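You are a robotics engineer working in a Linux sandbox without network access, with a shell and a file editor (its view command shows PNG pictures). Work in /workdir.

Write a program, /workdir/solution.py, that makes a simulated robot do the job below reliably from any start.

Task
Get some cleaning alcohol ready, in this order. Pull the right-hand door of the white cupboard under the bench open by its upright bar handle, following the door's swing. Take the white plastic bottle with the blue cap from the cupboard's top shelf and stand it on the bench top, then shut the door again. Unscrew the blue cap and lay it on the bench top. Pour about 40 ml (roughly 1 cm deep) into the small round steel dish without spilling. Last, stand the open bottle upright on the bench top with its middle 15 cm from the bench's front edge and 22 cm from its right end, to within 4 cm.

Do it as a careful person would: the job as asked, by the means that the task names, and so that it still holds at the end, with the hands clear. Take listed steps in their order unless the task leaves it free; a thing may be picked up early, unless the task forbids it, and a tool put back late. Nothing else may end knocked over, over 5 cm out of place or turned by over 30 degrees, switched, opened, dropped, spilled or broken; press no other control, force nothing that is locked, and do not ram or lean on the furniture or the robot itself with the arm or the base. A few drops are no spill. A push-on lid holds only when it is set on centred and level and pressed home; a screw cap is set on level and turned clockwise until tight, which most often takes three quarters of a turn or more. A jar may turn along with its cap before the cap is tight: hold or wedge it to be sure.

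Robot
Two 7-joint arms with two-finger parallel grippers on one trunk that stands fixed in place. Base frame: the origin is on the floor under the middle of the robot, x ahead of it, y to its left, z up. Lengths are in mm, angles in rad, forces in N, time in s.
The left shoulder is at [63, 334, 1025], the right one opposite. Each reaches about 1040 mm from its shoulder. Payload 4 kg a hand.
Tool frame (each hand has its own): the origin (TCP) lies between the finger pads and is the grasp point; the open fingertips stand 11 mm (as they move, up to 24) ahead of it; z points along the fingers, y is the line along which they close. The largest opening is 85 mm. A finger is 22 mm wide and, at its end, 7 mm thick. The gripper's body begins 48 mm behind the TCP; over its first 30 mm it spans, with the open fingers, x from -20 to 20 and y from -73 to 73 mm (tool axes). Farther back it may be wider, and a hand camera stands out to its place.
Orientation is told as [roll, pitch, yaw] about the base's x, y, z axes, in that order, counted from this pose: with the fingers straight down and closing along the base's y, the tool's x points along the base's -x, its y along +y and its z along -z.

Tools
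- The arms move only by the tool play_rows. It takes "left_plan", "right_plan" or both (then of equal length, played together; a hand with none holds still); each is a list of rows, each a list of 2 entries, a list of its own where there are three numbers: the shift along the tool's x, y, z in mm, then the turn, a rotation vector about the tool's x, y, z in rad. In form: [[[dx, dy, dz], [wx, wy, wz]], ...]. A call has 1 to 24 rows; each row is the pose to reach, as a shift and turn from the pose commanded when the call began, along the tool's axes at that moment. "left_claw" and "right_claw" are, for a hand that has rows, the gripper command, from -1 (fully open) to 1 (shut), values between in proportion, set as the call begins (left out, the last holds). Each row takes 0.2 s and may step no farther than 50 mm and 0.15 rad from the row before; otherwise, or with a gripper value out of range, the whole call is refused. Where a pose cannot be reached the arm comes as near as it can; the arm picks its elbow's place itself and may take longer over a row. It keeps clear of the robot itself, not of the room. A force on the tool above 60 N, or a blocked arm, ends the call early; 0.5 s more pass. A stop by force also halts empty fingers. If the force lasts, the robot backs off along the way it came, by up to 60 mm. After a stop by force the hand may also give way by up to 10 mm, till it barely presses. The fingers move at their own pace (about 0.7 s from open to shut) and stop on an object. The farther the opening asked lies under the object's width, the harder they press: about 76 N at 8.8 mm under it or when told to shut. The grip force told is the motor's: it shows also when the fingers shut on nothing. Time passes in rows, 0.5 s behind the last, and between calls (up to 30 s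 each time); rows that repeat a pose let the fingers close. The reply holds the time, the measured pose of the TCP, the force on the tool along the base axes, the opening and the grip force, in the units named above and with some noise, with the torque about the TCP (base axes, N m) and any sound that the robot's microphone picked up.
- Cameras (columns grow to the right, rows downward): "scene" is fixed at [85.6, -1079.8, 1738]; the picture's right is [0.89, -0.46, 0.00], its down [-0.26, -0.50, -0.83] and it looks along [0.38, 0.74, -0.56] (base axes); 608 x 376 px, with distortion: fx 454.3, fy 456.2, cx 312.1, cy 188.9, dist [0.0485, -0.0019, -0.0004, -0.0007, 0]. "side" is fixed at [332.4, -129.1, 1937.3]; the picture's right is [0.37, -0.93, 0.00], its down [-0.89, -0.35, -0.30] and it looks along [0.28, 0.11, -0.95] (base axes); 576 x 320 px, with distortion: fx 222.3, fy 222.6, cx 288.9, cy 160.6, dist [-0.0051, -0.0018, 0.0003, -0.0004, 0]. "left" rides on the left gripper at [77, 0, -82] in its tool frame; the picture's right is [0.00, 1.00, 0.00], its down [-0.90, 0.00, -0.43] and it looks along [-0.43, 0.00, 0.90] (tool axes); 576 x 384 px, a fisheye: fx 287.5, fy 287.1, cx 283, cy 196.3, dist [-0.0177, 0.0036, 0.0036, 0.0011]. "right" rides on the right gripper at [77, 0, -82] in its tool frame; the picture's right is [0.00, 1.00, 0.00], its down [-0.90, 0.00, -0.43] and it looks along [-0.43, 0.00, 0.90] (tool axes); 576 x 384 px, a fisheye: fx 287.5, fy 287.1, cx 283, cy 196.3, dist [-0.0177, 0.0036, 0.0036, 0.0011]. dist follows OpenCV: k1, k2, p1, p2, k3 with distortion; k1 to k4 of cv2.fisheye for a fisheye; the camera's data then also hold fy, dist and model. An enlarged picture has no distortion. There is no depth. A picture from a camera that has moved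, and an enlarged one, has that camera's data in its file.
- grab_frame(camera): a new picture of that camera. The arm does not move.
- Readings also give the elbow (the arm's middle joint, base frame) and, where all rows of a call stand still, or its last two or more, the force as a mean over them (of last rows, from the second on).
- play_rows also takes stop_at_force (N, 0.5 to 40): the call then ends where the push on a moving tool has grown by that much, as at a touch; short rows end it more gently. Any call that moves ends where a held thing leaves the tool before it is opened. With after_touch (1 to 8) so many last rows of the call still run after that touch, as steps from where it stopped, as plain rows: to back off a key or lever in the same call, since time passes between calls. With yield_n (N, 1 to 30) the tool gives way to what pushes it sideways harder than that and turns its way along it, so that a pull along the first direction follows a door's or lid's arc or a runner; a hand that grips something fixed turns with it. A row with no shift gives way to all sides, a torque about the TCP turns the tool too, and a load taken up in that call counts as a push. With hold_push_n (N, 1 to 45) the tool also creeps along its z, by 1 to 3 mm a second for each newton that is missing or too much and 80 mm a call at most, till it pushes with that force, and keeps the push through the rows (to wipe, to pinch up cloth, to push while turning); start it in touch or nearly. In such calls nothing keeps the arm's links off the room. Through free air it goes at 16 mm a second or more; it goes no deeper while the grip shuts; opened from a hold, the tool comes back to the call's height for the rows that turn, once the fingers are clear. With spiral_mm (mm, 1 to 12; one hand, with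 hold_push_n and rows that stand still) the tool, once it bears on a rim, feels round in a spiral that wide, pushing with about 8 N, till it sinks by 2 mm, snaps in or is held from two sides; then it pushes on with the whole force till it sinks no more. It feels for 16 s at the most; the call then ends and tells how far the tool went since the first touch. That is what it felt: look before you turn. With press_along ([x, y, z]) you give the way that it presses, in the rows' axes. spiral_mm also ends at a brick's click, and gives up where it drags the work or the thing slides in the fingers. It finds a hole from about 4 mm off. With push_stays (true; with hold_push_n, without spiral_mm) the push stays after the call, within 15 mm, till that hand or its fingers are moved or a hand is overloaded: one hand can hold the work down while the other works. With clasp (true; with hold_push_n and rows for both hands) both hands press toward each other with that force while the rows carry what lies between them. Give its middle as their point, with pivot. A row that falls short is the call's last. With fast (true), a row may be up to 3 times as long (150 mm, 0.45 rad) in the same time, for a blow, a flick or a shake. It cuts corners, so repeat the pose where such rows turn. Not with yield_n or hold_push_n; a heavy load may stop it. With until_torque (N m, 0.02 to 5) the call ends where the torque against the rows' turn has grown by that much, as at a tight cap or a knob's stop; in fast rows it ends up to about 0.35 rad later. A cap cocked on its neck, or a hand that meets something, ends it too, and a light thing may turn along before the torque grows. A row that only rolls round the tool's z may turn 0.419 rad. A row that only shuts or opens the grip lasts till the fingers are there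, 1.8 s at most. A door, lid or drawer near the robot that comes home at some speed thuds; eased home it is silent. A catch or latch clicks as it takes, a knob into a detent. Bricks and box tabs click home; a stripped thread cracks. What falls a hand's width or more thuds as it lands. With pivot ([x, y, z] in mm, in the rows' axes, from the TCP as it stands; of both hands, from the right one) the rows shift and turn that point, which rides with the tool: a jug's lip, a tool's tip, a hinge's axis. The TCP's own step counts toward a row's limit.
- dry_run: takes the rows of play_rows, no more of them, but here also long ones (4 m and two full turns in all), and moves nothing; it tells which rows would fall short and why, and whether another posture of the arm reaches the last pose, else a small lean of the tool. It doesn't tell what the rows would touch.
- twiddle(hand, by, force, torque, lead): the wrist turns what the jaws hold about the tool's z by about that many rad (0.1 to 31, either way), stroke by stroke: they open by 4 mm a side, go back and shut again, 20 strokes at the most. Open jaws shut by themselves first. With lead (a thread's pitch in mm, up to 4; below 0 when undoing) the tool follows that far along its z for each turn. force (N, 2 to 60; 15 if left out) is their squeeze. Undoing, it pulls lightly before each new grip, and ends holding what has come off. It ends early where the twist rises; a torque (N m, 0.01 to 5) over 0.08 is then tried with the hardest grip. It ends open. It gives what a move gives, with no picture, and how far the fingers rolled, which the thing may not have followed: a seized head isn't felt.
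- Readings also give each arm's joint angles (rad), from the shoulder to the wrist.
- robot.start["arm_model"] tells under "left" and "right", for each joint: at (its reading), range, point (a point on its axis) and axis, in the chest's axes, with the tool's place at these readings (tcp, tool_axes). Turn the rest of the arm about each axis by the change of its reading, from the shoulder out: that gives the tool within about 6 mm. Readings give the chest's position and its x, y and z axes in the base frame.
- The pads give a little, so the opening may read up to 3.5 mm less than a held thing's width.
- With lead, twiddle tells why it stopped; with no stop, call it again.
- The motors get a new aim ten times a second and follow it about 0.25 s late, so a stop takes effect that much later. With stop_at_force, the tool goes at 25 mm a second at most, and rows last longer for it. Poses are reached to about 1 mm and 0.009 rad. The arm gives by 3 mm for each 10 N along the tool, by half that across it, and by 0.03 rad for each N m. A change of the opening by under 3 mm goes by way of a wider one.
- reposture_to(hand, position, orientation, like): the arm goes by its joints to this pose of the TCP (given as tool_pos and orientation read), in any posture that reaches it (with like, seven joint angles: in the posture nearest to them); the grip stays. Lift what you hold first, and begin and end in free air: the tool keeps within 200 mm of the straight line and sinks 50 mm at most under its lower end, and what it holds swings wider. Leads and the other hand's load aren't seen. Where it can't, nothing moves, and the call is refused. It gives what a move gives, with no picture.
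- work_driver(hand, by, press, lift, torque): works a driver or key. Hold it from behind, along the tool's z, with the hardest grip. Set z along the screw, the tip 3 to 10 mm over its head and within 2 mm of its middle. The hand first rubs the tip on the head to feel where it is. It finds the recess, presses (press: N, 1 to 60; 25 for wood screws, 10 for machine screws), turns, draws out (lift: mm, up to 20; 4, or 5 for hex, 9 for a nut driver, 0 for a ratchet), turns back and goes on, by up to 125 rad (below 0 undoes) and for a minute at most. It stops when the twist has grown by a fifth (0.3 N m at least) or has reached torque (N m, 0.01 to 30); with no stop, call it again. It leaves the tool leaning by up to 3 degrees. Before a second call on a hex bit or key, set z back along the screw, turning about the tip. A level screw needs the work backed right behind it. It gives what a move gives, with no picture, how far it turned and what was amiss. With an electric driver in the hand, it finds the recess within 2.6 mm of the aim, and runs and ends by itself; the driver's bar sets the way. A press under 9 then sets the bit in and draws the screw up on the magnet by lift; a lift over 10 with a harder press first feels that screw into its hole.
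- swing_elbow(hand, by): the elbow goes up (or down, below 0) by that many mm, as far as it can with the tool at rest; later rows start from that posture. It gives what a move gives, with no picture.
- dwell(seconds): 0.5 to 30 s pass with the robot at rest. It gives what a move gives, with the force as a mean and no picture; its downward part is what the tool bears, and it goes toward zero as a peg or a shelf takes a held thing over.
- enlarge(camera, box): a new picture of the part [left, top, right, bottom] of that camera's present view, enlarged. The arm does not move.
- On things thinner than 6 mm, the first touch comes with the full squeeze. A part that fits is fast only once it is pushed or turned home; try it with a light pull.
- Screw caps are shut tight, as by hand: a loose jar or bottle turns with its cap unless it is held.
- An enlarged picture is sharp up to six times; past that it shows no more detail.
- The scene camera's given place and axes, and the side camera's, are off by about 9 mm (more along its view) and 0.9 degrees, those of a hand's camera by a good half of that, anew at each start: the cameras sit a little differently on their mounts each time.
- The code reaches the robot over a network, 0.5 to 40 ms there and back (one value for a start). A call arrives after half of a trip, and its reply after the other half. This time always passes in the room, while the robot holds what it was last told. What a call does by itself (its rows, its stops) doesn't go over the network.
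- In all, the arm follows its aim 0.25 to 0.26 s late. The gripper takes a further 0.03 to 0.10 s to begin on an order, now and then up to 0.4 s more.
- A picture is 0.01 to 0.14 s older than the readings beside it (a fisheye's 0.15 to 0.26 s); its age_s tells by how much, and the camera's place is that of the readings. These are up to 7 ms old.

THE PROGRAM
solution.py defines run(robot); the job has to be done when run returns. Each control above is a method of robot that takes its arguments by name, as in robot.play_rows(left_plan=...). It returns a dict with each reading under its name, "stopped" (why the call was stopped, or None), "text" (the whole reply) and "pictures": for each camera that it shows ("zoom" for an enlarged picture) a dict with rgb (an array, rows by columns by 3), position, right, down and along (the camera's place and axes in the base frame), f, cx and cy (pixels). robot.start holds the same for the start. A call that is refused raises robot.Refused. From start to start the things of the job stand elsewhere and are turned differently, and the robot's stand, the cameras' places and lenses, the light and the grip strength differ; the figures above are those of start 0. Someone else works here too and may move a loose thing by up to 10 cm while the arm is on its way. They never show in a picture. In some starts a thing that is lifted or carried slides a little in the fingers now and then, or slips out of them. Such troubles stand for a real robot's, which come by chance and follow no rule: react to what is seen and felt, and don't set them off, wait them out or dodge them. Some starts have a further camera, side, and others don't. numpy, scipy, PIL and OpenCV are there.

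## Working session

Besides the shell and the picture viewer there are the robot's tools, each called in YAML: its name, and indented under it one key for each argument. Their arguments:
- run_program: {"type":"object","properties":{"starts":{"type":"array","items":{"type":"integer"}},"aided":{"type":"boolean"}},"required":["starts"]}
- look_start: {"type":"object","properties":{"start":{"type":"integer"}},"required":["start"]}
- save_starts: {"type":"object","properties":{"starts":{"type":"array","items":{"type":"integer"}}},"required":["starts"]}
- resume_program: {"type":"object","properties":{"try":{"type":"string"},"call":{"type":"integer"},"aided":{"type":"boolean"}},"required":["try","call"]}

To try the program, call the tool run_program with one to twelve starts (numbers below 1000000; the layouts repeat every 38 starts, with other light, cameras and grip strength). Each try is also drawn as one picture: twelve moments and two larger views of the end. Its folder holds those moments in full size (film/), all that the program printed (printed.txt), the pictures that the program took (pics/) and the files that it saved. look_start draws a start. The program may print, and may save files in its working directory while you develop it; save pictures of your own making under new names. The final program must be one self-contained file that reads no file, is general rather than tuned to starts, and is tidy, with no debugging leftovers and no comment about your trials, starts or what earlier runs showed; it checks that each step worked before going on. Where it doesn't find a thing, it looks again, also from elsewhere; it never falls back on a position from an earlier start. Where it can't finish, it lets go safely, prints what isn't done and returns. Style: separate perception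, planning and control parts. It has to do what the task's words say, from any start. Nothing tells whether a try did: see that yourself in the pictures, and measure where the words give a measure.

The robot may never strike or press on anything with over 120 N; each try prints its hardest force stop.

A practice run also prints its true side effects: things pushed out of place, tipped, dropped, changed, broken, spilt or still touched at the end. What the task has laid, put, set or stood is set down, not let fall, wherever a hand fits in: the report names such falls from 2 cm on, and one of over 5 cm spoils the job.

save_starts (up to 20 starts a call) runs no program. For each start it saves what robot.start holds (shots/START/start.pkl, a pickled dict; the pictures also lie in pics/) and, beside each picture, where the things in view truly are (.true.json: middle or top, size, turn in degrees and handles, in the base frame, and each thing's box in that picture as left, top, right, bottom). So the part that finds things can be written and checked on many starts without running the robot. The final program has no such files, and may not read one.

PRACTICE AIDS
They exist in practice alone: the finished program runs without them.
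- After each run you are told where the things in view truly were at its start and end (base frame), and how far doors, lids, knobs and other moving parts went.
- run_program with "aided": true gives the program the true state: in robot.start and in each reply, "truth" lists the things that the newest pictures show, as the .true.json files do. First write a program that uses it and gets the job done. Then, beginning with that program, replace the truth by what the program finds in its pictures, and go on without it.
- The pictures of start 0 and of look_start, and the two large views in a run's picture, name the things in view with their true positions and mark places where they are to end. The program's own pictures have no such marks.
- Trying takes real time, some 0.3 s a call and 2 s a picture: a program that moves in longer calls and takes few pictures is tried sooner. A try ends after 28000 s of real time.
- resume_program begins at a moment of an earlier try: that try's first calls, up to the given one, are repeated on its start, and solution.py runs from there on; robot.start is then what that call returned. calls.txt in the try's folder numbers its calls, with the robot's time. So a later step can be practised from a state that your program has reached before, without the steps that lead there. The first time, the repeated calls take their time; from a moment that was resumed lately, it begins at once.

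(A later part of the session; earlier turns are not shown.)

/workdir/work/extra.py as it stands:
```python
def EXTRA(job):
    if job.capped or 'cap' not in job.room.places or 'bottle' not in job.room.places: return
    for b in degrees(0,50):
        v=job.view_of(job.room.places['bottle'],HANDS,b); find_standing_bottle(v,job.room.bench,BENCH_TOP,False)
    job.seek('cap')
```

```bash
cd /workdir; wc -l work/src/*.py work/dev.py work/extra.py; cat work/src/60_job.py
```

```text
  119 work/src/10_geometry.py
   80 work/src/20_workplace.py
  240 work/src/30_perception.py
  131 work/src/35_bottle.py
   30 work/src/38_dose.py
  263 work/src/40_planning.py
  242 work/src/45_strokes.py
  174 work/src/50_control.py
  409 work/src/60_job.py
   88 work/dev.py
    5 work/extra.py
 1781 total
# ======================================================================================
# The job
# ======================================================================================

DOSE = 40.0  # ml


class Job:
    """The steps of the job. Each one takes things up as it finds them, so it can be tried again."""

    def __init__(self, robot):
        self.link = Link(robot)
        self.arms = {hand: Arm(self.link, hand) for hand in HANDS}
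        self.eyes = Eyes(self.link, self.arms)
        self.room = Room()
        self.planner = Planner(self.arms, self.room)
        self.capped = True
        self.cap_dropped = False
        self.poured = 0.0

    def steps(self):
        return [("find the bench and the dish", self.survey),
                ("open the cupboard door", lambda: self.swing_door(DOOR_OPEN)),
                ("stand the bottle on the bench", self.fetch_bottle),
                ("shut the cupboard door", lambda: self.swing_door(0.0)),
                ("unscrew the cap", self.unscrew_cap),
                ("lay the cap on the bench", self.lay_cap),
                ("pour the alcohol", self.pour),
                ("stand the open bottle in its place", self.place_bottle),
                ("draw the hands clear", self.park)]

    # ---- moving about

    def holder(self, name):
        return next((arm for arm in self.arms.values() if arm.held == name), None)

    def free_hands(self):
        return [hand for hand, arm in self.arms.items() if not arm.held]

    def begin(self, ranked, purpose):
        """Bring a hand to the first stop of the best stroke that it can get to."""
        for stroke in ranked[:8]:
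            arm = self.arms[stroke.hand]
            if stroke.start is None:
                arm.carry(stroke.poses[0])
                return stroke, arm
            route = self.planner.route(stroke.hand, stroke.start, upright=not self.capped)
            if route:
                arm.travel(route)
                if np.abs(arm.joints - stroke.start).max() < 0.15 or self.planner.onward([stroke]):
                    return stroke, arm
        raise Failure(f"no clear way to {purpose}")

    def park(self):
        for hand in self.free_hands():
            strokes = parking_strokes(hand)
            if gap(self.arms[hand].aim, strokes[0].poses[0])[0] > 20:
                self.begin(self.planner.rank(strokes), "draw the hand clear")[1].open()

    def view_of(self, target, hands, bearing, roll=0.0):
        """A picture of a point on the bench, taken from about that bearing in the bench's frame."""
        strokes = viewing_strokes(hands, target, heading_of(self.room.bench[:3, 0]) + bearing, roll)
        return self.eyes.look(self.begin(self.planner.rank(strokes, tries=12), "look at the bench")[1].hand)

    def seek(self, name):
        """Look for a thing on the bench from one side after another, and note where it is."""
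        bench = self.room.bench
        last = self.room.places.get(name, apply(bench, (140, 500, BENCH_TOP)))
        find = {"dish": lambda view: find_dish([view], bench),
                "bottle": lambda view: find_standing_bottle(view, bench, BENCH_TOP, self.capped),
                "cap": lambda view: find_cap(view, last)}[name]
        for bearing in degrees(0, 50, -50):
            place = find(self.view_of(last, self.free_hands(), bearing))
            if place is not None:
                self.room.places[name] = place
                return self.park()
        raise Failure(f"the {name} is not to be seen on the bench")

    # ---- the bench

    def survey(self):
        """Find the bench from afar; then, from close by, true the hand cameras and measure it."""
        self.room.bench, overviews, close_ups = None, [], []
        for heading in degrees(0, 40, -40):
            for hand in HANDS:
                self.begin(self.planner.rank(lookout_strokes(hand, heading)), "look for the bench")
            overviews += [self.eyes.look(hand) for hand in HANDS]
            self.room.bench = find_bench(overviews)
            if self.room.bench is not None:
                break
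        else:
            raise Failure("the bench is not to be seen")
        for hand in HANDS:
            views = [self.view_of(apply(self.room.bench, (110, along, BENCH_TOP)), [hand], bearing * DEG, roll * DEG)
                     for along, bearing, roll in ((480, -35, 0), (380, -25, 80), (220, 25, -80), (150, 35, 0))]
            self.eyes.mounts[hand] = find_mount(views, self.room.bench)
            for view in views:
                view.pose = view.stated @ self.eyes.mounts[hand]
            close_ups += views
            self.park()
        self.room.bench = measure_bench(close_ups, self.room.bench)
        self.room.bare = find_bare_spots(close_ups, self.room.bench)
        dish = find_dish(close_ups, self.room.bench)
        if dish is None:
            self.seek("dish")
        else:
            self.room.places["dish"] = dish

    # ---- the door

    def swing_door(self, angle):
        """Take the door to that angle by its handle, with a new grasp on the way."""
        if min(self.room.door, angle) + 10 * DEG < DOOR_AJAR < max(self.room.door, angle) - 10 * DEG:
            self.carry_handle(DOOR_AJAR)
        self.carry_handle(angle)

    def carry_handle(self, angle):
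        self.park()
        stroke, arm = self.begin(self.planner.rank(door_strokes(self.room, angle), tries=24), "reach the handle")
        _, grasp, *arc, clear = stroke.poses
        arm.open(45)
        offset = find_handle(self.eyes.look(arm.hand), self.room.door_frame(self.room.door))
        if arm.move(grasp if offset is None else shift(*offset) @ grasp, step=5, stop_at_force=10):
            raise Failure("the hand met something on its way to the handle")
        arm.seize("handle", HANDLE_WIDTH)  # where the bar is too faint to see, this tells whether it is there
        arm.ease()
        misfit, clicks = shift(*arm.aim[:3, 3] - grasp[:3, 3]), self.link.clicks
        try:
            arm.move(*[misfit @ pose for pose in arc[:-1]], step=8)
            arm.move(misfit @ arc[-1], step=3)
        finally:
            self.room.door = self.room.door_angle(apply(invert(misfit) @ arm.pose, (0, 0, HANDLE_GRASP)))
        if angle == 0 and self.link.clicks == clicks:
            if not arm.move(shift(*15 * self.room.bench[:3, 0]) @ arm.aim, step=1, stop_at_force=6):
                raise Failure("the door has not come home")
        arm.open(35)
        arm.move(misfit @ clear, step=15)
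        offset = find_handle(self.eyes.look(arm.hand), self.room.door_frame(self.room.door))
        if offset is not None and norm(offset) > 12:
            raise Failure("the door has not stayed where it was put")

    # ---- the bottle

    def see_bottle(self, hand, level):
        return find_standing_bottle(self.eyes.look(hand), self.room.bench, level, self.capped)

    def seek_bottle(self):
        """Find the standing bottle: on the bench if it has got there, else on the shelf."""
        self.park()
        if "bottle" in self.room.places and on_bench(self.room.places["bottle"]):
            return self.seek("bottle")
        stroke, arm = self.begin(self.planner.rank(peering_strokes(self.planner)), "look into the cupboard")
        for pose in stroke.poses:
            arm.move(pose)
            foot = self.see_bottle(arm.hand, SHELF_TOP)
            if foot is not None:
                self.room.places["bottle"] = foot
                return None
        raise Failure("the bottle is not to be seen on the shelf")

    def take_bottle(self, sequel):
        """Pick the bottle up in a way that lets `sequel` follow, looking again at each stage."""
        for _ in range(4):
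            planned = self.room.places["bottle"]
            ranked = self.planner.with_sequel(taking_strokes(self.planner), sequel)
            if not ranked or ranked[0].margin < 0.3:
                self.park()
                ranked = self.planner.with_sequel(taking_strokes(self.planner), sequel)
            stroke, arm = self.begin(ranked, "take the bottle")
            arm.open()
            first, *stages, raised = stroke.stops
            for stage in stages:
                foot = self.see_bottle(arm.hand, planned[2])
                if foot is None or norm(foot - planned) > 12:
                    break
                self.room.places["bottle"] = foot
                arm.carry(shift(*foot - planned) @ stage.pose)
            else:
                arm.seize("bottle", 2 * BOTTLE_RADIUS)
                arm.load = raised.load
                del self.room.places["bottle"]
                arm.move(shift(z=15) @ arm.aim, step=5)
                return arm
            arm.carry(first.pose)
            if foot is None:
                self.seek_bottle()
            else:
                self.room.places["bottle"] = foot
        raise Failure("the bottle is never where it was seen")

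    def watch_load(self, arm):
        """See how the bottle lies in the fingers now."""
        view = self.eyes.look(arm.hand)
        arm.check_hold()
        load = find_held_bottle(view, arm.pose, arm.load, self.capped)
        if load is None:
            raise Failure("the bottle is not to be seen in the hand")
        arm.load = load
        return view

    def start_with_bottle(self, sequel, purpose):
        """Begin the best stroke of `sequel` with the bottle in hand; takes a new grasp if need be."""
        for _ in range(3):
            arm = self.holder("bottle") or self.take_bottle(sequel)
            self.watch_load(arm)
            ranked = sequel(self.planner, arm.hand)
            if not on_bench(arm.aim[:3, 3]) or ranked and grasp_height(arm.load) < HIGHEST_GRASP:
                return self.begin(ranked, purpose)
            self.set_bottle_aside()
            self.park()
        raise Failure(f"no grasp of the bottle serves to {purpose}")

    def stand_bottle(self, stroke, arm):
        """Carry out a standing stroke that has been begun, and see that the bottle stands."""
        spot, heading = stroke.details
        arm.carry(holding(arm, spot + CARRY_HEIGHT * UP, heading).pose)
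        self.watch_load(arm)
        arm.carry(holding(arm, spot + (DISH_HEIGHT + 8) * UP, heading).pose)
        arm.lower_onto(holding(arm, spot, heading).pose)
        self.room.places["bottle"] = spot
        arm.open()
        arm.carry(arm.aim @ shift(z=-75))
        foot = self.see_bottle(arm.hand, BENCH_TOP)
        if foot is None:
            self.seek_bottle()
        else:
            self.room.places["bottle"] = foot

    def set_bottle_aside(self):
        self.stand_bottle(*self.begin(resting_strokes(self.planner, self.holder("bottle").hand), "set the bottle down"))

    def fetch_bottle(self):
        if self.holder("bottle"):
            self.watch_load(self.holder("bottle"))
        else:
            self.seek_bottle()
            if on_bench(self.room.places["bottle"]):
                return
            stroke, arm = self.start_with_bottle(leaving_strokes, "leave the cupboard")
            arm.carry(stroke.poses[1])
            self.watch_load(arm)
        self.set_bottle_aside()

    def bottle_in_place(self):
        return "bottle" in self.room.places and norm(self.room.places["bottle"] - apply(self.room.bench, GOAL)) < 30

    def place_bottle(self):
        if not self.holder("bottle"):
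            self.seek_bottle()
        if not self.bottle_in_place():
            self.stand_bottle(*self.start_with_bottle(placing_strokes, "stand it in its place"))
        if not self.bottle_in_place():
            raise Failure("the bottle stands too far from its place")

    # ---- the cap

    def unscrew_cap(self):
        if self.capped:
            self.park()
            self.seek("dish")
            self.twist_cap()
        holder = self.holder("bottle")
        if holder and shows_cap(self.watch_load(holder), holder.pose @ holder.load):
            self.capped = True
            self.room.places.pop("cap", None)
            raise Failure("the cap is still on the bottle")

    def twist_cap(self):
        """Hold the bottle in one hand; turn the cap off with the other and lift it."""
        offer, holder = self.start_with_bottle(offering_strokes, "hold the bottle ready")
        holder.carry(*offer.poses[1:])
        self.watch_load(holder)
        planned = holder.aim @ holder.load
        stroke, arm = self.begin(uncapping_strokes(self.planner, holder.hand), "reach the cap")
        arm.open(55)
        self.watch_load(holder)
        if arm.move(*holder.pose @ holder.load @ invert(planned) @ stroke.poses[:2], step=5, stop_at_force=8):
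            raise Failure("the hand met something on its way to the cap")
        arm.seize("cap", 2 * CAP_RADIUS)
        arm.ease()
        self.capped = False
        arm.unscrew()
        arm.move(arm.aim @ shift(z=-45), step=5)

    def take_cap(self):
        planned = self.room.places["cap"]
        strokes = cap_strokes(self.planner, self.free_hands(), [(planned, 0)])
        stroke, arm = self.begin(self.planner.rank(strokes, tries=12), "take the cap")
        arm.open(55)
        place = find_cap(self.eyes.look(arm.hand), planned)
        if place is None or norm(place - planned) > 25:
            raise Failure("the cap is not where it was seen")
        above, down = shift(*place - planned) @ stroke.poses
        if arm.move(above, shift(z=2) @ down, step=5, stop_at_force=5):
            raise Failure("the hand met something on its way to the cap")
        arm.seize("cap", 2 * CAP_RADIUS)
        del self.room.places["cap"]
        arm.carry(above)

    def lay_cap(self):
        if not self.holder("cap"):
            self.seek("cap")
            if not self.cap_dropped:
                return
            self.cap_dropped = False
            self.take_cap()
        stroke, arm = self.begin(laying_strokes(self.planner, self.holder("cap").hand), "lay the cap down")
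        *_, above, down = stroke.poses
        arm.carry(above, shift(z=DISH_HEIGHT + 12) @ down)
        arm.lower_onto(down)
        self.room.places["cap"] = np.r_[apply(arm.aim, (0, 0, CAP_GRASP))[:2], BENCH_TOP]
        arm.open(55)
        arm.carry(above)
        place = find_cap(self.eyes.look(arm.hand), self.room.places["cap"])
        if place is None:
            raise Failure("the cap does not lie where it was put")
        self.room.places["cap"] = place

    # ---- pouring

    def pour(self):
        """Tip the bottle over the dish a little at a time, weighing what has gone."""
        self.park()
        if self.poured > DOSE - 7:
            return
        stroke, arm = self.start_with_bottle(pouring_strokes, "pour")
        scales, tilt = Scales(), TILT_DRY

        def poses(*tilts):
            return [tipped(arm, self.room.places["dish"], *stroke.details, angle).pose for angle in tilts]

        def weigh(seconds):
            scales.note(tilt, seconds, arm.mean_force(seconds)[2])

        arm.carry(*poses(0))
        self.watch_load(arm)
        arm.carry(*poses(*spaced(0, tilt, 10 * DEG)))
        weigh(30)
        try:
            while (missing := DOSE - self.poured - scales.poured()) > 2 and tilt < TILT_MOST:
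                self.check_aim(arm)
                tilt = min(tilt + 2.5 * DEG, tilt + 0.75 * missing / Scales.ML_PER_RADIAN, TILT_MOST)
                arm.move(*poses(tilt), step=5, angle_step=0.015)
                weigh(12)
                if scales.poured() > 6:
                    weigh(30)
        finally:
            self.poured += scales.poured()
            if arm.held:
                arm.carry(*poses(*spaced(tilt, TILT_DRY, 7 * DEG)))
                self.poured += scales.confirmed(arm.mean_force(30)[2]) - scales.poured()
                arm.carry(*poses(*spaced(TILT_DRY, 0, 10 * DEG)))
        if self.poured <= DOSE - 7:
            raise Failure(f"only {self.poured:.0f} ml have run out")

    def check_aim(self, arm):
        dish = find_dish([self.watch_load(arm)], self.room.bench, near=self.room.places["dish"])
        if dish is None:
            raise Failure("the dish is not under the bottle")
        self.room.places["dish"] = dish

    # ---- trouble

    def recover(self, failure):
        """Note where a lost thing will be, draw the empty hands back, and see whether the dish has been moved."""
        if isinstance(failure, Loss) and failure.name in SIZES:
            self.room.places[failure.name] = np.r_[failure.position[:2], BENCH_TOP if on_bench(failure.position) else SHELF_TOP]
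            self.cap_dropped |= failure.name == "cap"
        for hand, arm in self.arms.items():
            if arm.held in (None, "handle"):
                arm.open(min(arm.width + 35, 85))
                for stroke in backing_strokes(self.planner, hand)[:1]:
                    arm.carry(*stroke.poses)
        if "dish" in self.room.places:
            with suppress(Failure):
                self.seek("dish")

    def persist(self, step, tries):
        failure = None
        for _ in range(tries):
            try:
                if failure:
                    print(f"Trying again: {failure}.")
                    self.recover(failure)
                return step()
            except Failure as newest:
                failure = newest
        raise failure

    def let_go(self):
        """Set down what is held and draw the hands clear, as far as that can be done."""
        for name, put_down in (("handle", lambda: self.recover(None)), ("cap", self.lay_cap), ("bottle", self.set_bottle_aside)):
            with suppress(Failure):
                self.persist(lambda: self.holder(name) and put_down(), tries=2)
        with suppress(Failure):
            self.persist(self.park, tries=2)


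def run(robot):
    job = Job(robot)
    steps = job.steps()
    try:
        while steps:
            job.persist(steps[0][1], tries=5)
            steps.pop(0)
        print(f"Done; about {job.poured:.0f} ml were poured.")
    except Failure as failure:
        print(f"Giving up: {failure}. Not done: {'; '.join(name for name, _ in steps)}.")
        job.let_go()
```

```bash
cd /workdir; cat work/src/10_geometry.py work/src/20_workplace.py work/src/30_perception.py
```

```text
"""Fetch the cleaning alcohol from the cupboard, uncap it and pour some into the steel dish.

Parts: geometry, the workplace's dimensions, perception, planning, control, and the job's steps.
Lengths are in mm, angles in rad, forces in N. Poses are 4 x 4 matrices in the base frame.
"""
import warnings
from contextlib import suppress
from dataclasses import dataclass, replace
from itertools import combinations, product

import cv2
import numpy as np
from scipy import ndimage, optimize
from scipy.spatial.distance import cdist as distance_matrix
from scipy.spatial.transform import Rotation

# ======================================================================================
# Geometry
# ======================================================================================

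DEG = np.pi / 180
UP = np.array([0.0, 0.0, 1.0])
FINGERS_DOWN = np.diag([-1.0, 1.0, -1.0])
HANDS = ("left", "right")


class Failure(Exception):
    """A step that cannot be completed."""


def other(hand):
    return "left" if hand == "right" else "right"


def norm(vectors):
    return np.linalg.norm(vectors, axis=-1)


def unit(vectors):
    return vectors / norm(vectors)[..., None]


def shift(x=0.0, y=0.0, z=0.0):
    pose = np.eye(4)
    pose[:3, 3] = x, y, z
    return pose


def turn(x=0.0, y=0.0, z=0.0):
    """The pose that turns by the rotation vector (x, y, z)."""
    pose = np.eye(4)
    pose[:3, :3] = cv2.Rodrigues(np.array([x, y, z], float))[0]
    return pose


def leaning(heading, angle):
    """The turn that tips an upright thing by `angle` towards `heading`."""
    return turn(-angle * np.sin(heading), angle * np.cos(heading))


def heading_of(vector):
    return np.arctan2(vector[1], vector[0])


def invert(pose):
    return np.linalg.inv(pose)


def apply(pose, points):
    return np.asarray(points, float) @ pose[:3, :3].T + pose[:3, 3]


def rotation_vector(matrices):
    return Rotation.from_matrix(matrices[..., :3, :3]).as_rotvec()


def gap(first, second):
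    """Distance and angle between poses."""
    angle = norm(rotation_vector(first[..., :3, :3].swapaxes(-1, -2) @ second[..., :3, :3]))
    return norm(first[..., :3, 3] - second[..., :3, 3]), angle


def between(first, second, step, angle_step):
    """Evenly spaced poses after `first` up to `second`; both may be stacks of poses."""
    distance, angle = gap(first, second)
    count = max(1, int(np.ceil(max(np.max(distance) / step, np.max(angle) / angle_step))))
    swing = rotation_vector(first[..., :3, :3].swapaxes(-1, -2) @ second[..., :3, :3])
    poses = []
    for share in np.arange(1, count + 1) / count:
        pose = first + share * (second - first)
        pose[..., :3, :3] = first[..., :3, :3] @ Rotation.from_rotvec(share * swing).as_matrix()
        poses.append(pose)
    return poses


def pointing(position, heading, dip, roll=0.0):
    """Tool pose with the fingers along `heading`, `dip` below level, and the camera on top."""
    level = np.array([[0, 0, 1, 0], [0, -1, 0, 0], [1, 0, 0, 0], [0, 0, 0, 1.0]])
    return shift(*position) @ turn(z=heading) @ turn(y=dip) @ level @ turn(z=roll)


def pose_from_reading(position, orientation):
    pose = shift(*position)
    pose[:3, :3] = Rotation.from_euler("xyz", orientation).as_matrix() @ FINGERS_DOWN
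    return pose


def orientation_of(pose):
    with warnings.catch_warnings():
        warnings.simplefilter("ignore")  # level fingers are a harmless gimbal lock
        return Rotation.from_matrix(pose[:3, :3] @ FINGERS_DOWN).as_euler("xyz")


def spaced(start, end, step):
    """Values after `start` up to `end`, at most `step` apart."""
    count = max(1, int(np.ceil(np.max(np.abs(np.subtract(end, start))) / step)))
    return np.linspace(start, end, count + 1)[1:]


# ======================================================================================
# The workplace. The bench frame lies on the floor under the bench top's front right
# corner: x runs to the back of the bench, y along its front edge to the left, z up.
# A thing's place is the middle of its foot.
# ======================================================================================

BENCH_TOP, BENCH_UNDERSIDE, SHELF_TOP = 940.0, 908.0, 537.0
GOAL = (150.0, 220.0, BENCH_TOP)
HINGE = (60.0, 47.0, 0.0)
DOOR_WIDTH, DOOR_AJAR, DOOR_OPEN = 297.0, 35 * DEG, 95 * DEG
HANDLE, HANDLE_WIDTH = (-38.0, 252.0, 782.0), 12.0  # the middle of the bar, from the hinge
BOTTLE_RADIUS, BOTTLE_HEIGHT, NECK_RADIUS, RING_HEIGHT = 26.0, 148.0, 12.0, 131.2
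CAP_RADIUS, CAP_HEIGHT, CAP_SEAT = 15.0, 16.0, 136.0
DISH_RADIUS, DISH_HEIGHT = 40.0, 32.0
SIZES = {"bottle": (BOTTLE_RADIUS, CAP_SEAT + CAP_HEIGHT), "cap": (CAP_RADIUS, CAP_HEIGHT),
         "dish": (DISH_RADIUS, DISH_HEIGHT)}


def on_bench(place):
    return place[2] > BENCH_UNDERSIDE


def grasp_height(load):
    """How far above its foot the bottle is held; a load is the pose of that foot in the tool frame."""
    return invert(load)[2, 3]


@dataclass
class Box:
    """An obstacle: two opposite corners in some frame, widened sideways by `radius`."""
    frame: np.ndarray
    low: tuple
    high: tuple
    radius: float = 0.0

    def distance(self, points):
        local = (points - self.frame[:3, 3]) @ self.frame[:3, :3]
        x, y, z = np.maximum(np.maximum(self.low - local, local - self.high), 0).T
        return np.sqrt(np.maximum(np.sqrt(x * x + y * y) - self.radius, 0) ** 2 + z * z).T


class Room:
    """What is known of the workplace just now."""

    def __init__(self):
        self.bench = None
        self.door = 0.0
        self.places = {}  # of the loose things that stand somewhere
        self.bare = None  # points of the bench top with nothing on or near them

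    def door_frame(self, angle):
        return self.bench @ shift(*HINGE) @ turn(z=angle)

    def door_angle(self, handle):
        x, y, _ = apply(invert(self.door_frame(0)), handle)
        return np.arctan2(-x, y) - np.arctan2(-HANDLE[0], HANDLE[1])

    def obstacles(self, door=None):
        if self.bench is None:
            return [("unseen", Box(np.eye(4), (300, -2000, 0), (2000, 2000, 1100))),
                    ("unseen", Box(np.eye(4), (650, -2000, 0), (2000, 2000, 2500)))]
        leaf = self.door_frame(self.door if door is None else door)
        loose = [(name, Box(shift(*place), (0, 0, 0), (0, 0, SIZES[name][1]), SIZES[name][0]))
                 for name, place in self.places.items()]
        return [("top", Box(self.bench, (0, 0, BENCH_UNDERSIDE), (800, 3000, BENCH_TOP))),
                ("tools", Box(self.bench, (280, 0, BENCH_TOP), (800, 3000, 980))),
                ("tools", Box(self.bench, (360, 0, BENCH_TOP), (800, 3000, 1080))),
                ("back", Box(self.bench, (450, 0, BENCH_TOP), (800, 3000, 1300))),
                ("side", Box(self.bench, (40, 0, 0), (800, 54, BENCH_UNDERSIDE))),
                ("fronts", Box(self.bench, (60, 345, 0), (80, 3000, BENCH_UNDERSIDE))),
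                ("fronts", Box(self.bench, (60, 420, 0), (800, 3000, BENCH_UNDERSIDE))),
                ("fronts", Box(self.bench, (15, 384, 0), (60, 3000, 860))),
                ("shelf", Box(self.bench, (78, 0, 0), (800, 700, SHELF_TOP))),
                ("stock", Box(self.bench, (125, 322, SHELF_TOP), (800, 700, 582))),
                ("stock", Box(self.bench, (358, 0, SHELF_TOP), (800, 700, 607))),
                ("wall", Box(self.bench, (-2000, -1500, 0), (800, -1000, 2500))),
                ("door", Box(leaf, (0, 0, 140), (18, DOOR_WIDTH, 906))),
                ("handle", Box(leaf, (-44, 246, 705), (0, 258, 860)))] + loose


# ======================================================================================
# Perception
# ======================================================================================

class View:
    """A picture with its camera. Pixels that show no part of the room are NaN in `colour`."""

    def __init__(self, picture, mount=np.eye(4), hulls=()):
        stated = shift(*picture["position"])
        stated[:3, :3] = np.array([picture["right"], picture["down"], picture["along"]]).T
        self.stated, self.pose = stated, stated @ mount
        self.matrix = np.array([[picture["f"], 0, picture["cx"]],
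                                [0, picture.get("fy", picture["f"]), picture["cy"]], [0, 0, 1.0]])
        self.distortion = np.array(picture.get("dist", np.zeros(5)), float)
        self.fisheye = picture.get("model") == "fisheye"
        self.rgb = np.asarray(picture["rgb"], np.float32)
        self.colour = np.log(self.rgb + 12)
        self.colour[self.covered(hulls)] = np.nan
        self.grey = self.colour.mean(2)

    @property
    def position(self):
        return self.pose[:3, 3]

    def balanced(self, sigma):
        """The smoothed colours, counted from that of the picture's bright parts."""
        smooth = blur(self.colour, sigma)
        return smooth - np.nanmean(smooth[self.grey >= np.nanpercentile(self.grey, 75)], axis=0)

    def rays(self, pixels):
        undistort = cv2.fisheye.undistortPoints if self.fisheye else cv2.undistortPoints
        flat = undistort(np.array(pixels, float).reshape(-1, 1, 2), self.matrix, self.distortion)[:, 0]
        return unit(np.c_[flat, np.ones(len(flat))]) @ self.pose[:3, :3].T

    def covered(self, hulls):
        """Mask of the pixels beyond the lens's circle or behind the robot's hull spheres."""
        height, width = self.rgb.shape[:2]
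        rows, columns = np.mgrid[2:height:4, 2:width:4]
        rays = self.rays(np.dstack([columns, rows]))
        mask = rays @ self.pose[:3, 2] < np.cos(59 * DEG)
        for centres, radii in hulls:
            offsets = centres - self.position
            outside = norm(offsets) > radii
            tangents = np.sqrt(norm(offsets[outside]) ** 2 - radii[outside] ** 2)
            mask |= (rays @ offsets[outside].T > tangents).any(1)
        return cv2.resize(mask.reshape(rows.shape).astype(np.uint8), (width, height)) > 0

    def project(self, points):
        x, y, z = np.moveaxis((points - self.position) @ self.pose[:3, :3], -1, 0)
        if self.fisheye:
            radius = np.hypot(x, y) + 1e-9
            angle = np.arctan2(radius, z)
            scale = angle * np.polyval([*self.distortion[::-1], 1], angle ** 2) / radius
            x, y = x * scale, y * scale
        else:
            k1, k2, p1, p2, k3 = self.distortion
            depth = np.maximum(z, 0.45 * np.hypot(x, y) + 1e-9)
            x, y = x / depth, y / depth
            square = x * x + y * y
            scale = np.polyval([k3, k2, k1, 1], square) + 2 * p1 * y + 2 * p2 * x
            x, y = x * scale + p2 * square, y * scale + p1 * square
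        return np.stack([x, y], -1) * np.diag(self.matrix)[:2] + self.matrix[:2, 2]

    def sample(self, image, points):
        """The image's values at a two-dimensional array of points; NaN where they aren't seen."""
        return cv2.remap(image, self.project(points).astype(np.float32), None, cv2.INTER_LINEAR,
                         borderMode=cv2.BORDER_CONSTANT, borderValue=(np.nan,) * 3)


def lattice(frame, xs, ys, zs):
    """A grid of points in a frame; one of the three coordinates is a single value."""
    return apply(frame, np.stack(np.meshgrid(xs, ys, zs, indexing="ij"), -1).squeeze())


def blur(image, sigma):
    """Gaussian smoothing that leaves out, and keeps, the NaN pixels."""
    seen = np.isfinite(image)
    total = cv2.GaussianBlur(np.nan_to_num(image), (0, 0), sigma)
    return np.where(seen, total / (cv2.GaussianBlur(seen.astype(np.float32), (0, 0), sigma) + 1e-6), np.nan)


def circles(image, radius, count):
    """For each pixel, the image's values at so many points of a circle round it; these lie along the first axis."""
    angles = np.arange(count) * 2 * np.pi / count
    return np.array([np.roll(image, (round(radius * np.cos(angle)), round(radius * np.sin(angle))), (0, 1)) for angle in angles])


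def small_motion(values):
    """The pose given by three shifts in mm and three turns in hundredths of a radian."""
    return shift(*values[:3]) @ turn(*np.divide(values[3:6], 100))


def find_bench(views):
    """The bench frame, roughly: the corner that encloses most of what looks like its dark blue top."""
    cell, depth, length = 15.0, 40, 70
    ticks = np.arange(-2100, 2100, cell)
    evidence = np.zeros((len(ticks), len(ticks)), np.float32)
    for view in views:
        relative = view.balanced(1.5)
        bluish = np.clip((relative[..., 2] - relative[..., 0] - 0.2) / 0.15, 0, 1)
        bright = np.clip((relative.mean(2) + 0.55) / 0.2, 0, 1)
        vote = (bluish * (1 - bright) - bright).astype(np.float32)
        evidence += np.nan_to_num(view.sample(vote, lattice(np.eye(4), ticks, ticks, BENCH_TOP)))
    best, bench = 0.25 * depth * length, None
    for heading in np.arange(-90, 91, 1.5) * DEG:
        cells = (lattice(turn(z=heading), ticks, ticks, 0)[..., 1::-1] - ticks[0]) / cell
        turned = cv2.remap(evidence, cells.astype(np.float32), None, cv2.INTER_LINEAR)
        inside = cv2.boxFilter(turned, -1, (length, depth), anchor=(0, 0), normalize=False)
        around = cv2.boxFilter(turned, -1, (length + 8, depth + 8), anchor=(8, 8), normalize=False) - inside
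        score = inside - 2 * around
        if score.max() > best:
            row, column = np.unravel_index(score.argmax(), score.shape)
            best, bench = score.max(), turn(z=heading) @ shift(ticks[row], ticks[column])
    return None if bench is None else fit_bench_edges(views, bench, 110)


def fit_bench_edges(views, bench, reach):
    """The bench frame fitted to the top's front and right edges, sought within `reach`; or None."""
    across, along = np.linspace(-reach, reach, 121), np.arange(20, 620, 2.0)
    found = []
    for view, axis in product(views, (0, 1)):
        from_outside = apply(invert(bench), view.position)[axis] < 0
        height = BENCH_UNDERSIDE if from_outside else BENCH_TOP
        strip = lattice(bench, along, across, height) if axis else lattice(bench, across, along, height).swapaxes(0, 1)
        profiles = np.exp(view.sample(view.grey, strip)).reshape(-1, 10, len(across)).mean(1)
        drops = np.nan_to_num(-ndimage.gaussian_filter1d(profiles, 2, order=1))
        for place, profile, drop in zip(along.reshape(-1, 10).mean(1), profiles, drops):
            edge = 15 + drop[15:-15].argmax()
            if profile[edge - 15:edge].mean() > 1.35 * profile[edge:edge + 15].mean():
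                found.append((axis, place, across[edge]))
    if not found:
        return None
    axis, place, offset = np.array(found).T
    design = np.c_[1 - axis, axis, (2 * axis - 1) * place / 100]
    fit = optimize.least_squares(lambda x: design @ x - offset, np.zeros(3), loss="soft_l1", f_scale=0.5)
    agreeing = axis[np.abs(fit.fun) < reach / 8]
    if (agreeing == 0).sum() < 10 or (agreeing == 1).sum() < 4:
        return None
    return bench @ shift(*fit.x[:2]) @ turn(z=fit.x[2] / 100)


def measure_bench(views, bench):
    for reach in (45, 12):
        bench = fit_bench_edges(views, bench, reach)
        if bench is None:
            raise Failure("the bench's edges are not to be seen")
    return bench


def matching_speckles(views, bench):
    """Where pairs of views put the same patch of the bench top's speckle: rows of (view, view, point, point)."""
    cell, half, reach = 1.5, 18, 20
    points = lattice(bench, np.arange(-20, 330, cell), np.arange(-20, 800, cell), BENCH_TOP)
    maps = [view.sample(view.grey, points) for view in views]
    maps = [np.clip(blur(grey, 0.8) - blur(grey, 4), -0.25, 0.25) for grey in maps]
    matches = []
    for (first, second), row, column in product(combinations(range(len(views)), 2), *(
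            range(half + reach, size - half - reach, 2 * half) for size in points.shape[:2])):
        patch, window = (maps[number][row - size:row + size + 1, column - size:column + size + 1]
                         for number, size in ((first, half), (second, half + reach)))
        if np.isfinite(patch).all() and np.isfinite(window[reach:-reach, reach:-reach]).all():
            likeness = cv2.matchTemplate(np.nan_to_num(window), patch, cv2.TM_CCOEFF_NORMED)
            peak = np.maximum(likeness - 0.7 * likeness.max(), 0)
            if likeness.max() > 0.4 and ndimage.label(peak)[1] == 1 and np.count_nonzero(peak) < 30:
                offset = (np.array(ndimage.center_of_mass(peak)) - reach) * cell
                matches.append((first, second, points[row, column], points[row, column] + bench[:3, :2] @ offset))
    return matches


def find_mount(views, bench):
    """How a hand camera sits on its mount: the correction that makes its views of the bench top agree."""
    matches = matching_speckles(views, bench)
    if len(matches) < 30:
        raise Failure("too little of the bench top is to be seen")
    stated = np.array([[views[number].stated for number in match[:2]] for match in matches])
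    rays = np.einsum("mvij,mvi->mvj", stated[..., :3, :3], np.array([match[2:] for match in matches]) - stated[..., :3, 3])

    def misfit(values):
        poses = stated @ small_motion(values)
        turned = np.einsum("mvij,mvj->mvi", poses[..., :3, :3], rays)
        met = poses[..., :2, 3] + turned[..., :2] * (BENCH_TOP - poses[..., 2:3, 3]) / turned[..., 2:]
        return np.r_[(met[:, 0] - met[:, 1]).ravel(), values * (0.1, 0.1, 0.1, 0.5, 0.5, 0.5)]

    return small_motion(optimize.least_squares(misfit, np.zeros(6), loss="soft_l1", f_scale=0.5).x)


def find_bare_spots(views, bench):
    """Points of the bench top's front part with no edge and no thing within a hand's breadth."""
    cell = 2.5
    points = lattice(bench, np.arange(0, 330, cell), np.arange(0, 860, cell), BENCH_TOP)
    plain, seen = np.zeros((2, *points.shape[:2]))
    for view in views:
        colour = view.sample(view.colour, points)
        plain += norm(blur(colour, 2.5) - blur(colour, 10)) < 0.3
        seen += np.isfinite(colour[..., 0])
    clear = ndimage.distance_transform_edt(np.pad(plain > seen / 2, 1))[1:-1, 1:-1] * cell > 55
    return points[::4, ::4][clear[::4, ::4]]


def find_dish(views, bench, near=None):
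    """The dish's place, from the view in which its rim best stands out as a bright ring; or None.

    Close to a given place, a part of the rim is evidence enough.
    """
    cell, dish = 2.0, None
    if near is None:
        best, frame, xs, ys = 0.38, bench, np.arange(-30, 480, cell), np.arange(-30, 1100, cell)
    else:
        best, frame, xs, ys = 0.13, shift(*near[:2]), np.arange(-56, 57, cell), np.arange(-56, 57, cell)
    points = lattice(frame, xs, ys, BENCH_TOP + DISH_HEIGHT)
    inner = np.s_[22:-22, 22:-22]
    for view in views:
        grey = view.sample(blur(view.grey, 0.7), points)
        rim, beyond = (circles(grey, (DISH_RADIUS + change) / cell, 48) for change in (-1.5, 3))
        score = np.nan_to_num(np.tanh((rim - beyond) / 0.15) - 0.35).mean(0)[inner]
        if score.max() > best:
            best, dish = score.max(), points[inner][np.unravel_index(score.argmax(), score.shape)] - DISH_HEIGHT * UP
    return dish


def find_handle(view, door):
    """How far the bar lies from its place on that door frame, by its two edges and the door's; or None."""
    sideways = unit(np.cross(UP, apply(door, HANDLE) - view.position))
    offsets = np.arange(-18, 18.1, 0.5)

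    def slopes(place, aside):
        line = apply(door, [(*place[:2], HANDLE[2] + z) for z in range(-75, 75)])
        strip = view.sample(view.grey, line + (offsets + aside)[:, None, None] * sideways)
        profiles = strip.reshape(len(offsets), -1, 15).mean(2)
        return np.nan_to_num(ndimage.gaussian_filter1d(profiles, 1.2, axis=0, order=1))

    door_edge = np.sort(np.tanh(np.abs(slopes((0, DOOR_WIDTH), 0)) / 0.03))[:, -5:].mean(1)
    score = ndimage.maximum_filter1d(door_edge, 7)
    for side in (-1, 1):
        edge = np.tanh(-side * slopes(HANDLE, side * HANDLE_WIDTH / 2) / 0.007)
        score *= ndimage.maximum_filter1d(np.maximum(edge, -0.8 * edge).mean(1), 3)
    best = np.argmax(ndimage.gaussian_filter1d(score, 1) / (1 + (offsets / 12) ** 2))
    return offsets[best] * sideways if score[best] > 0.15 else None
```

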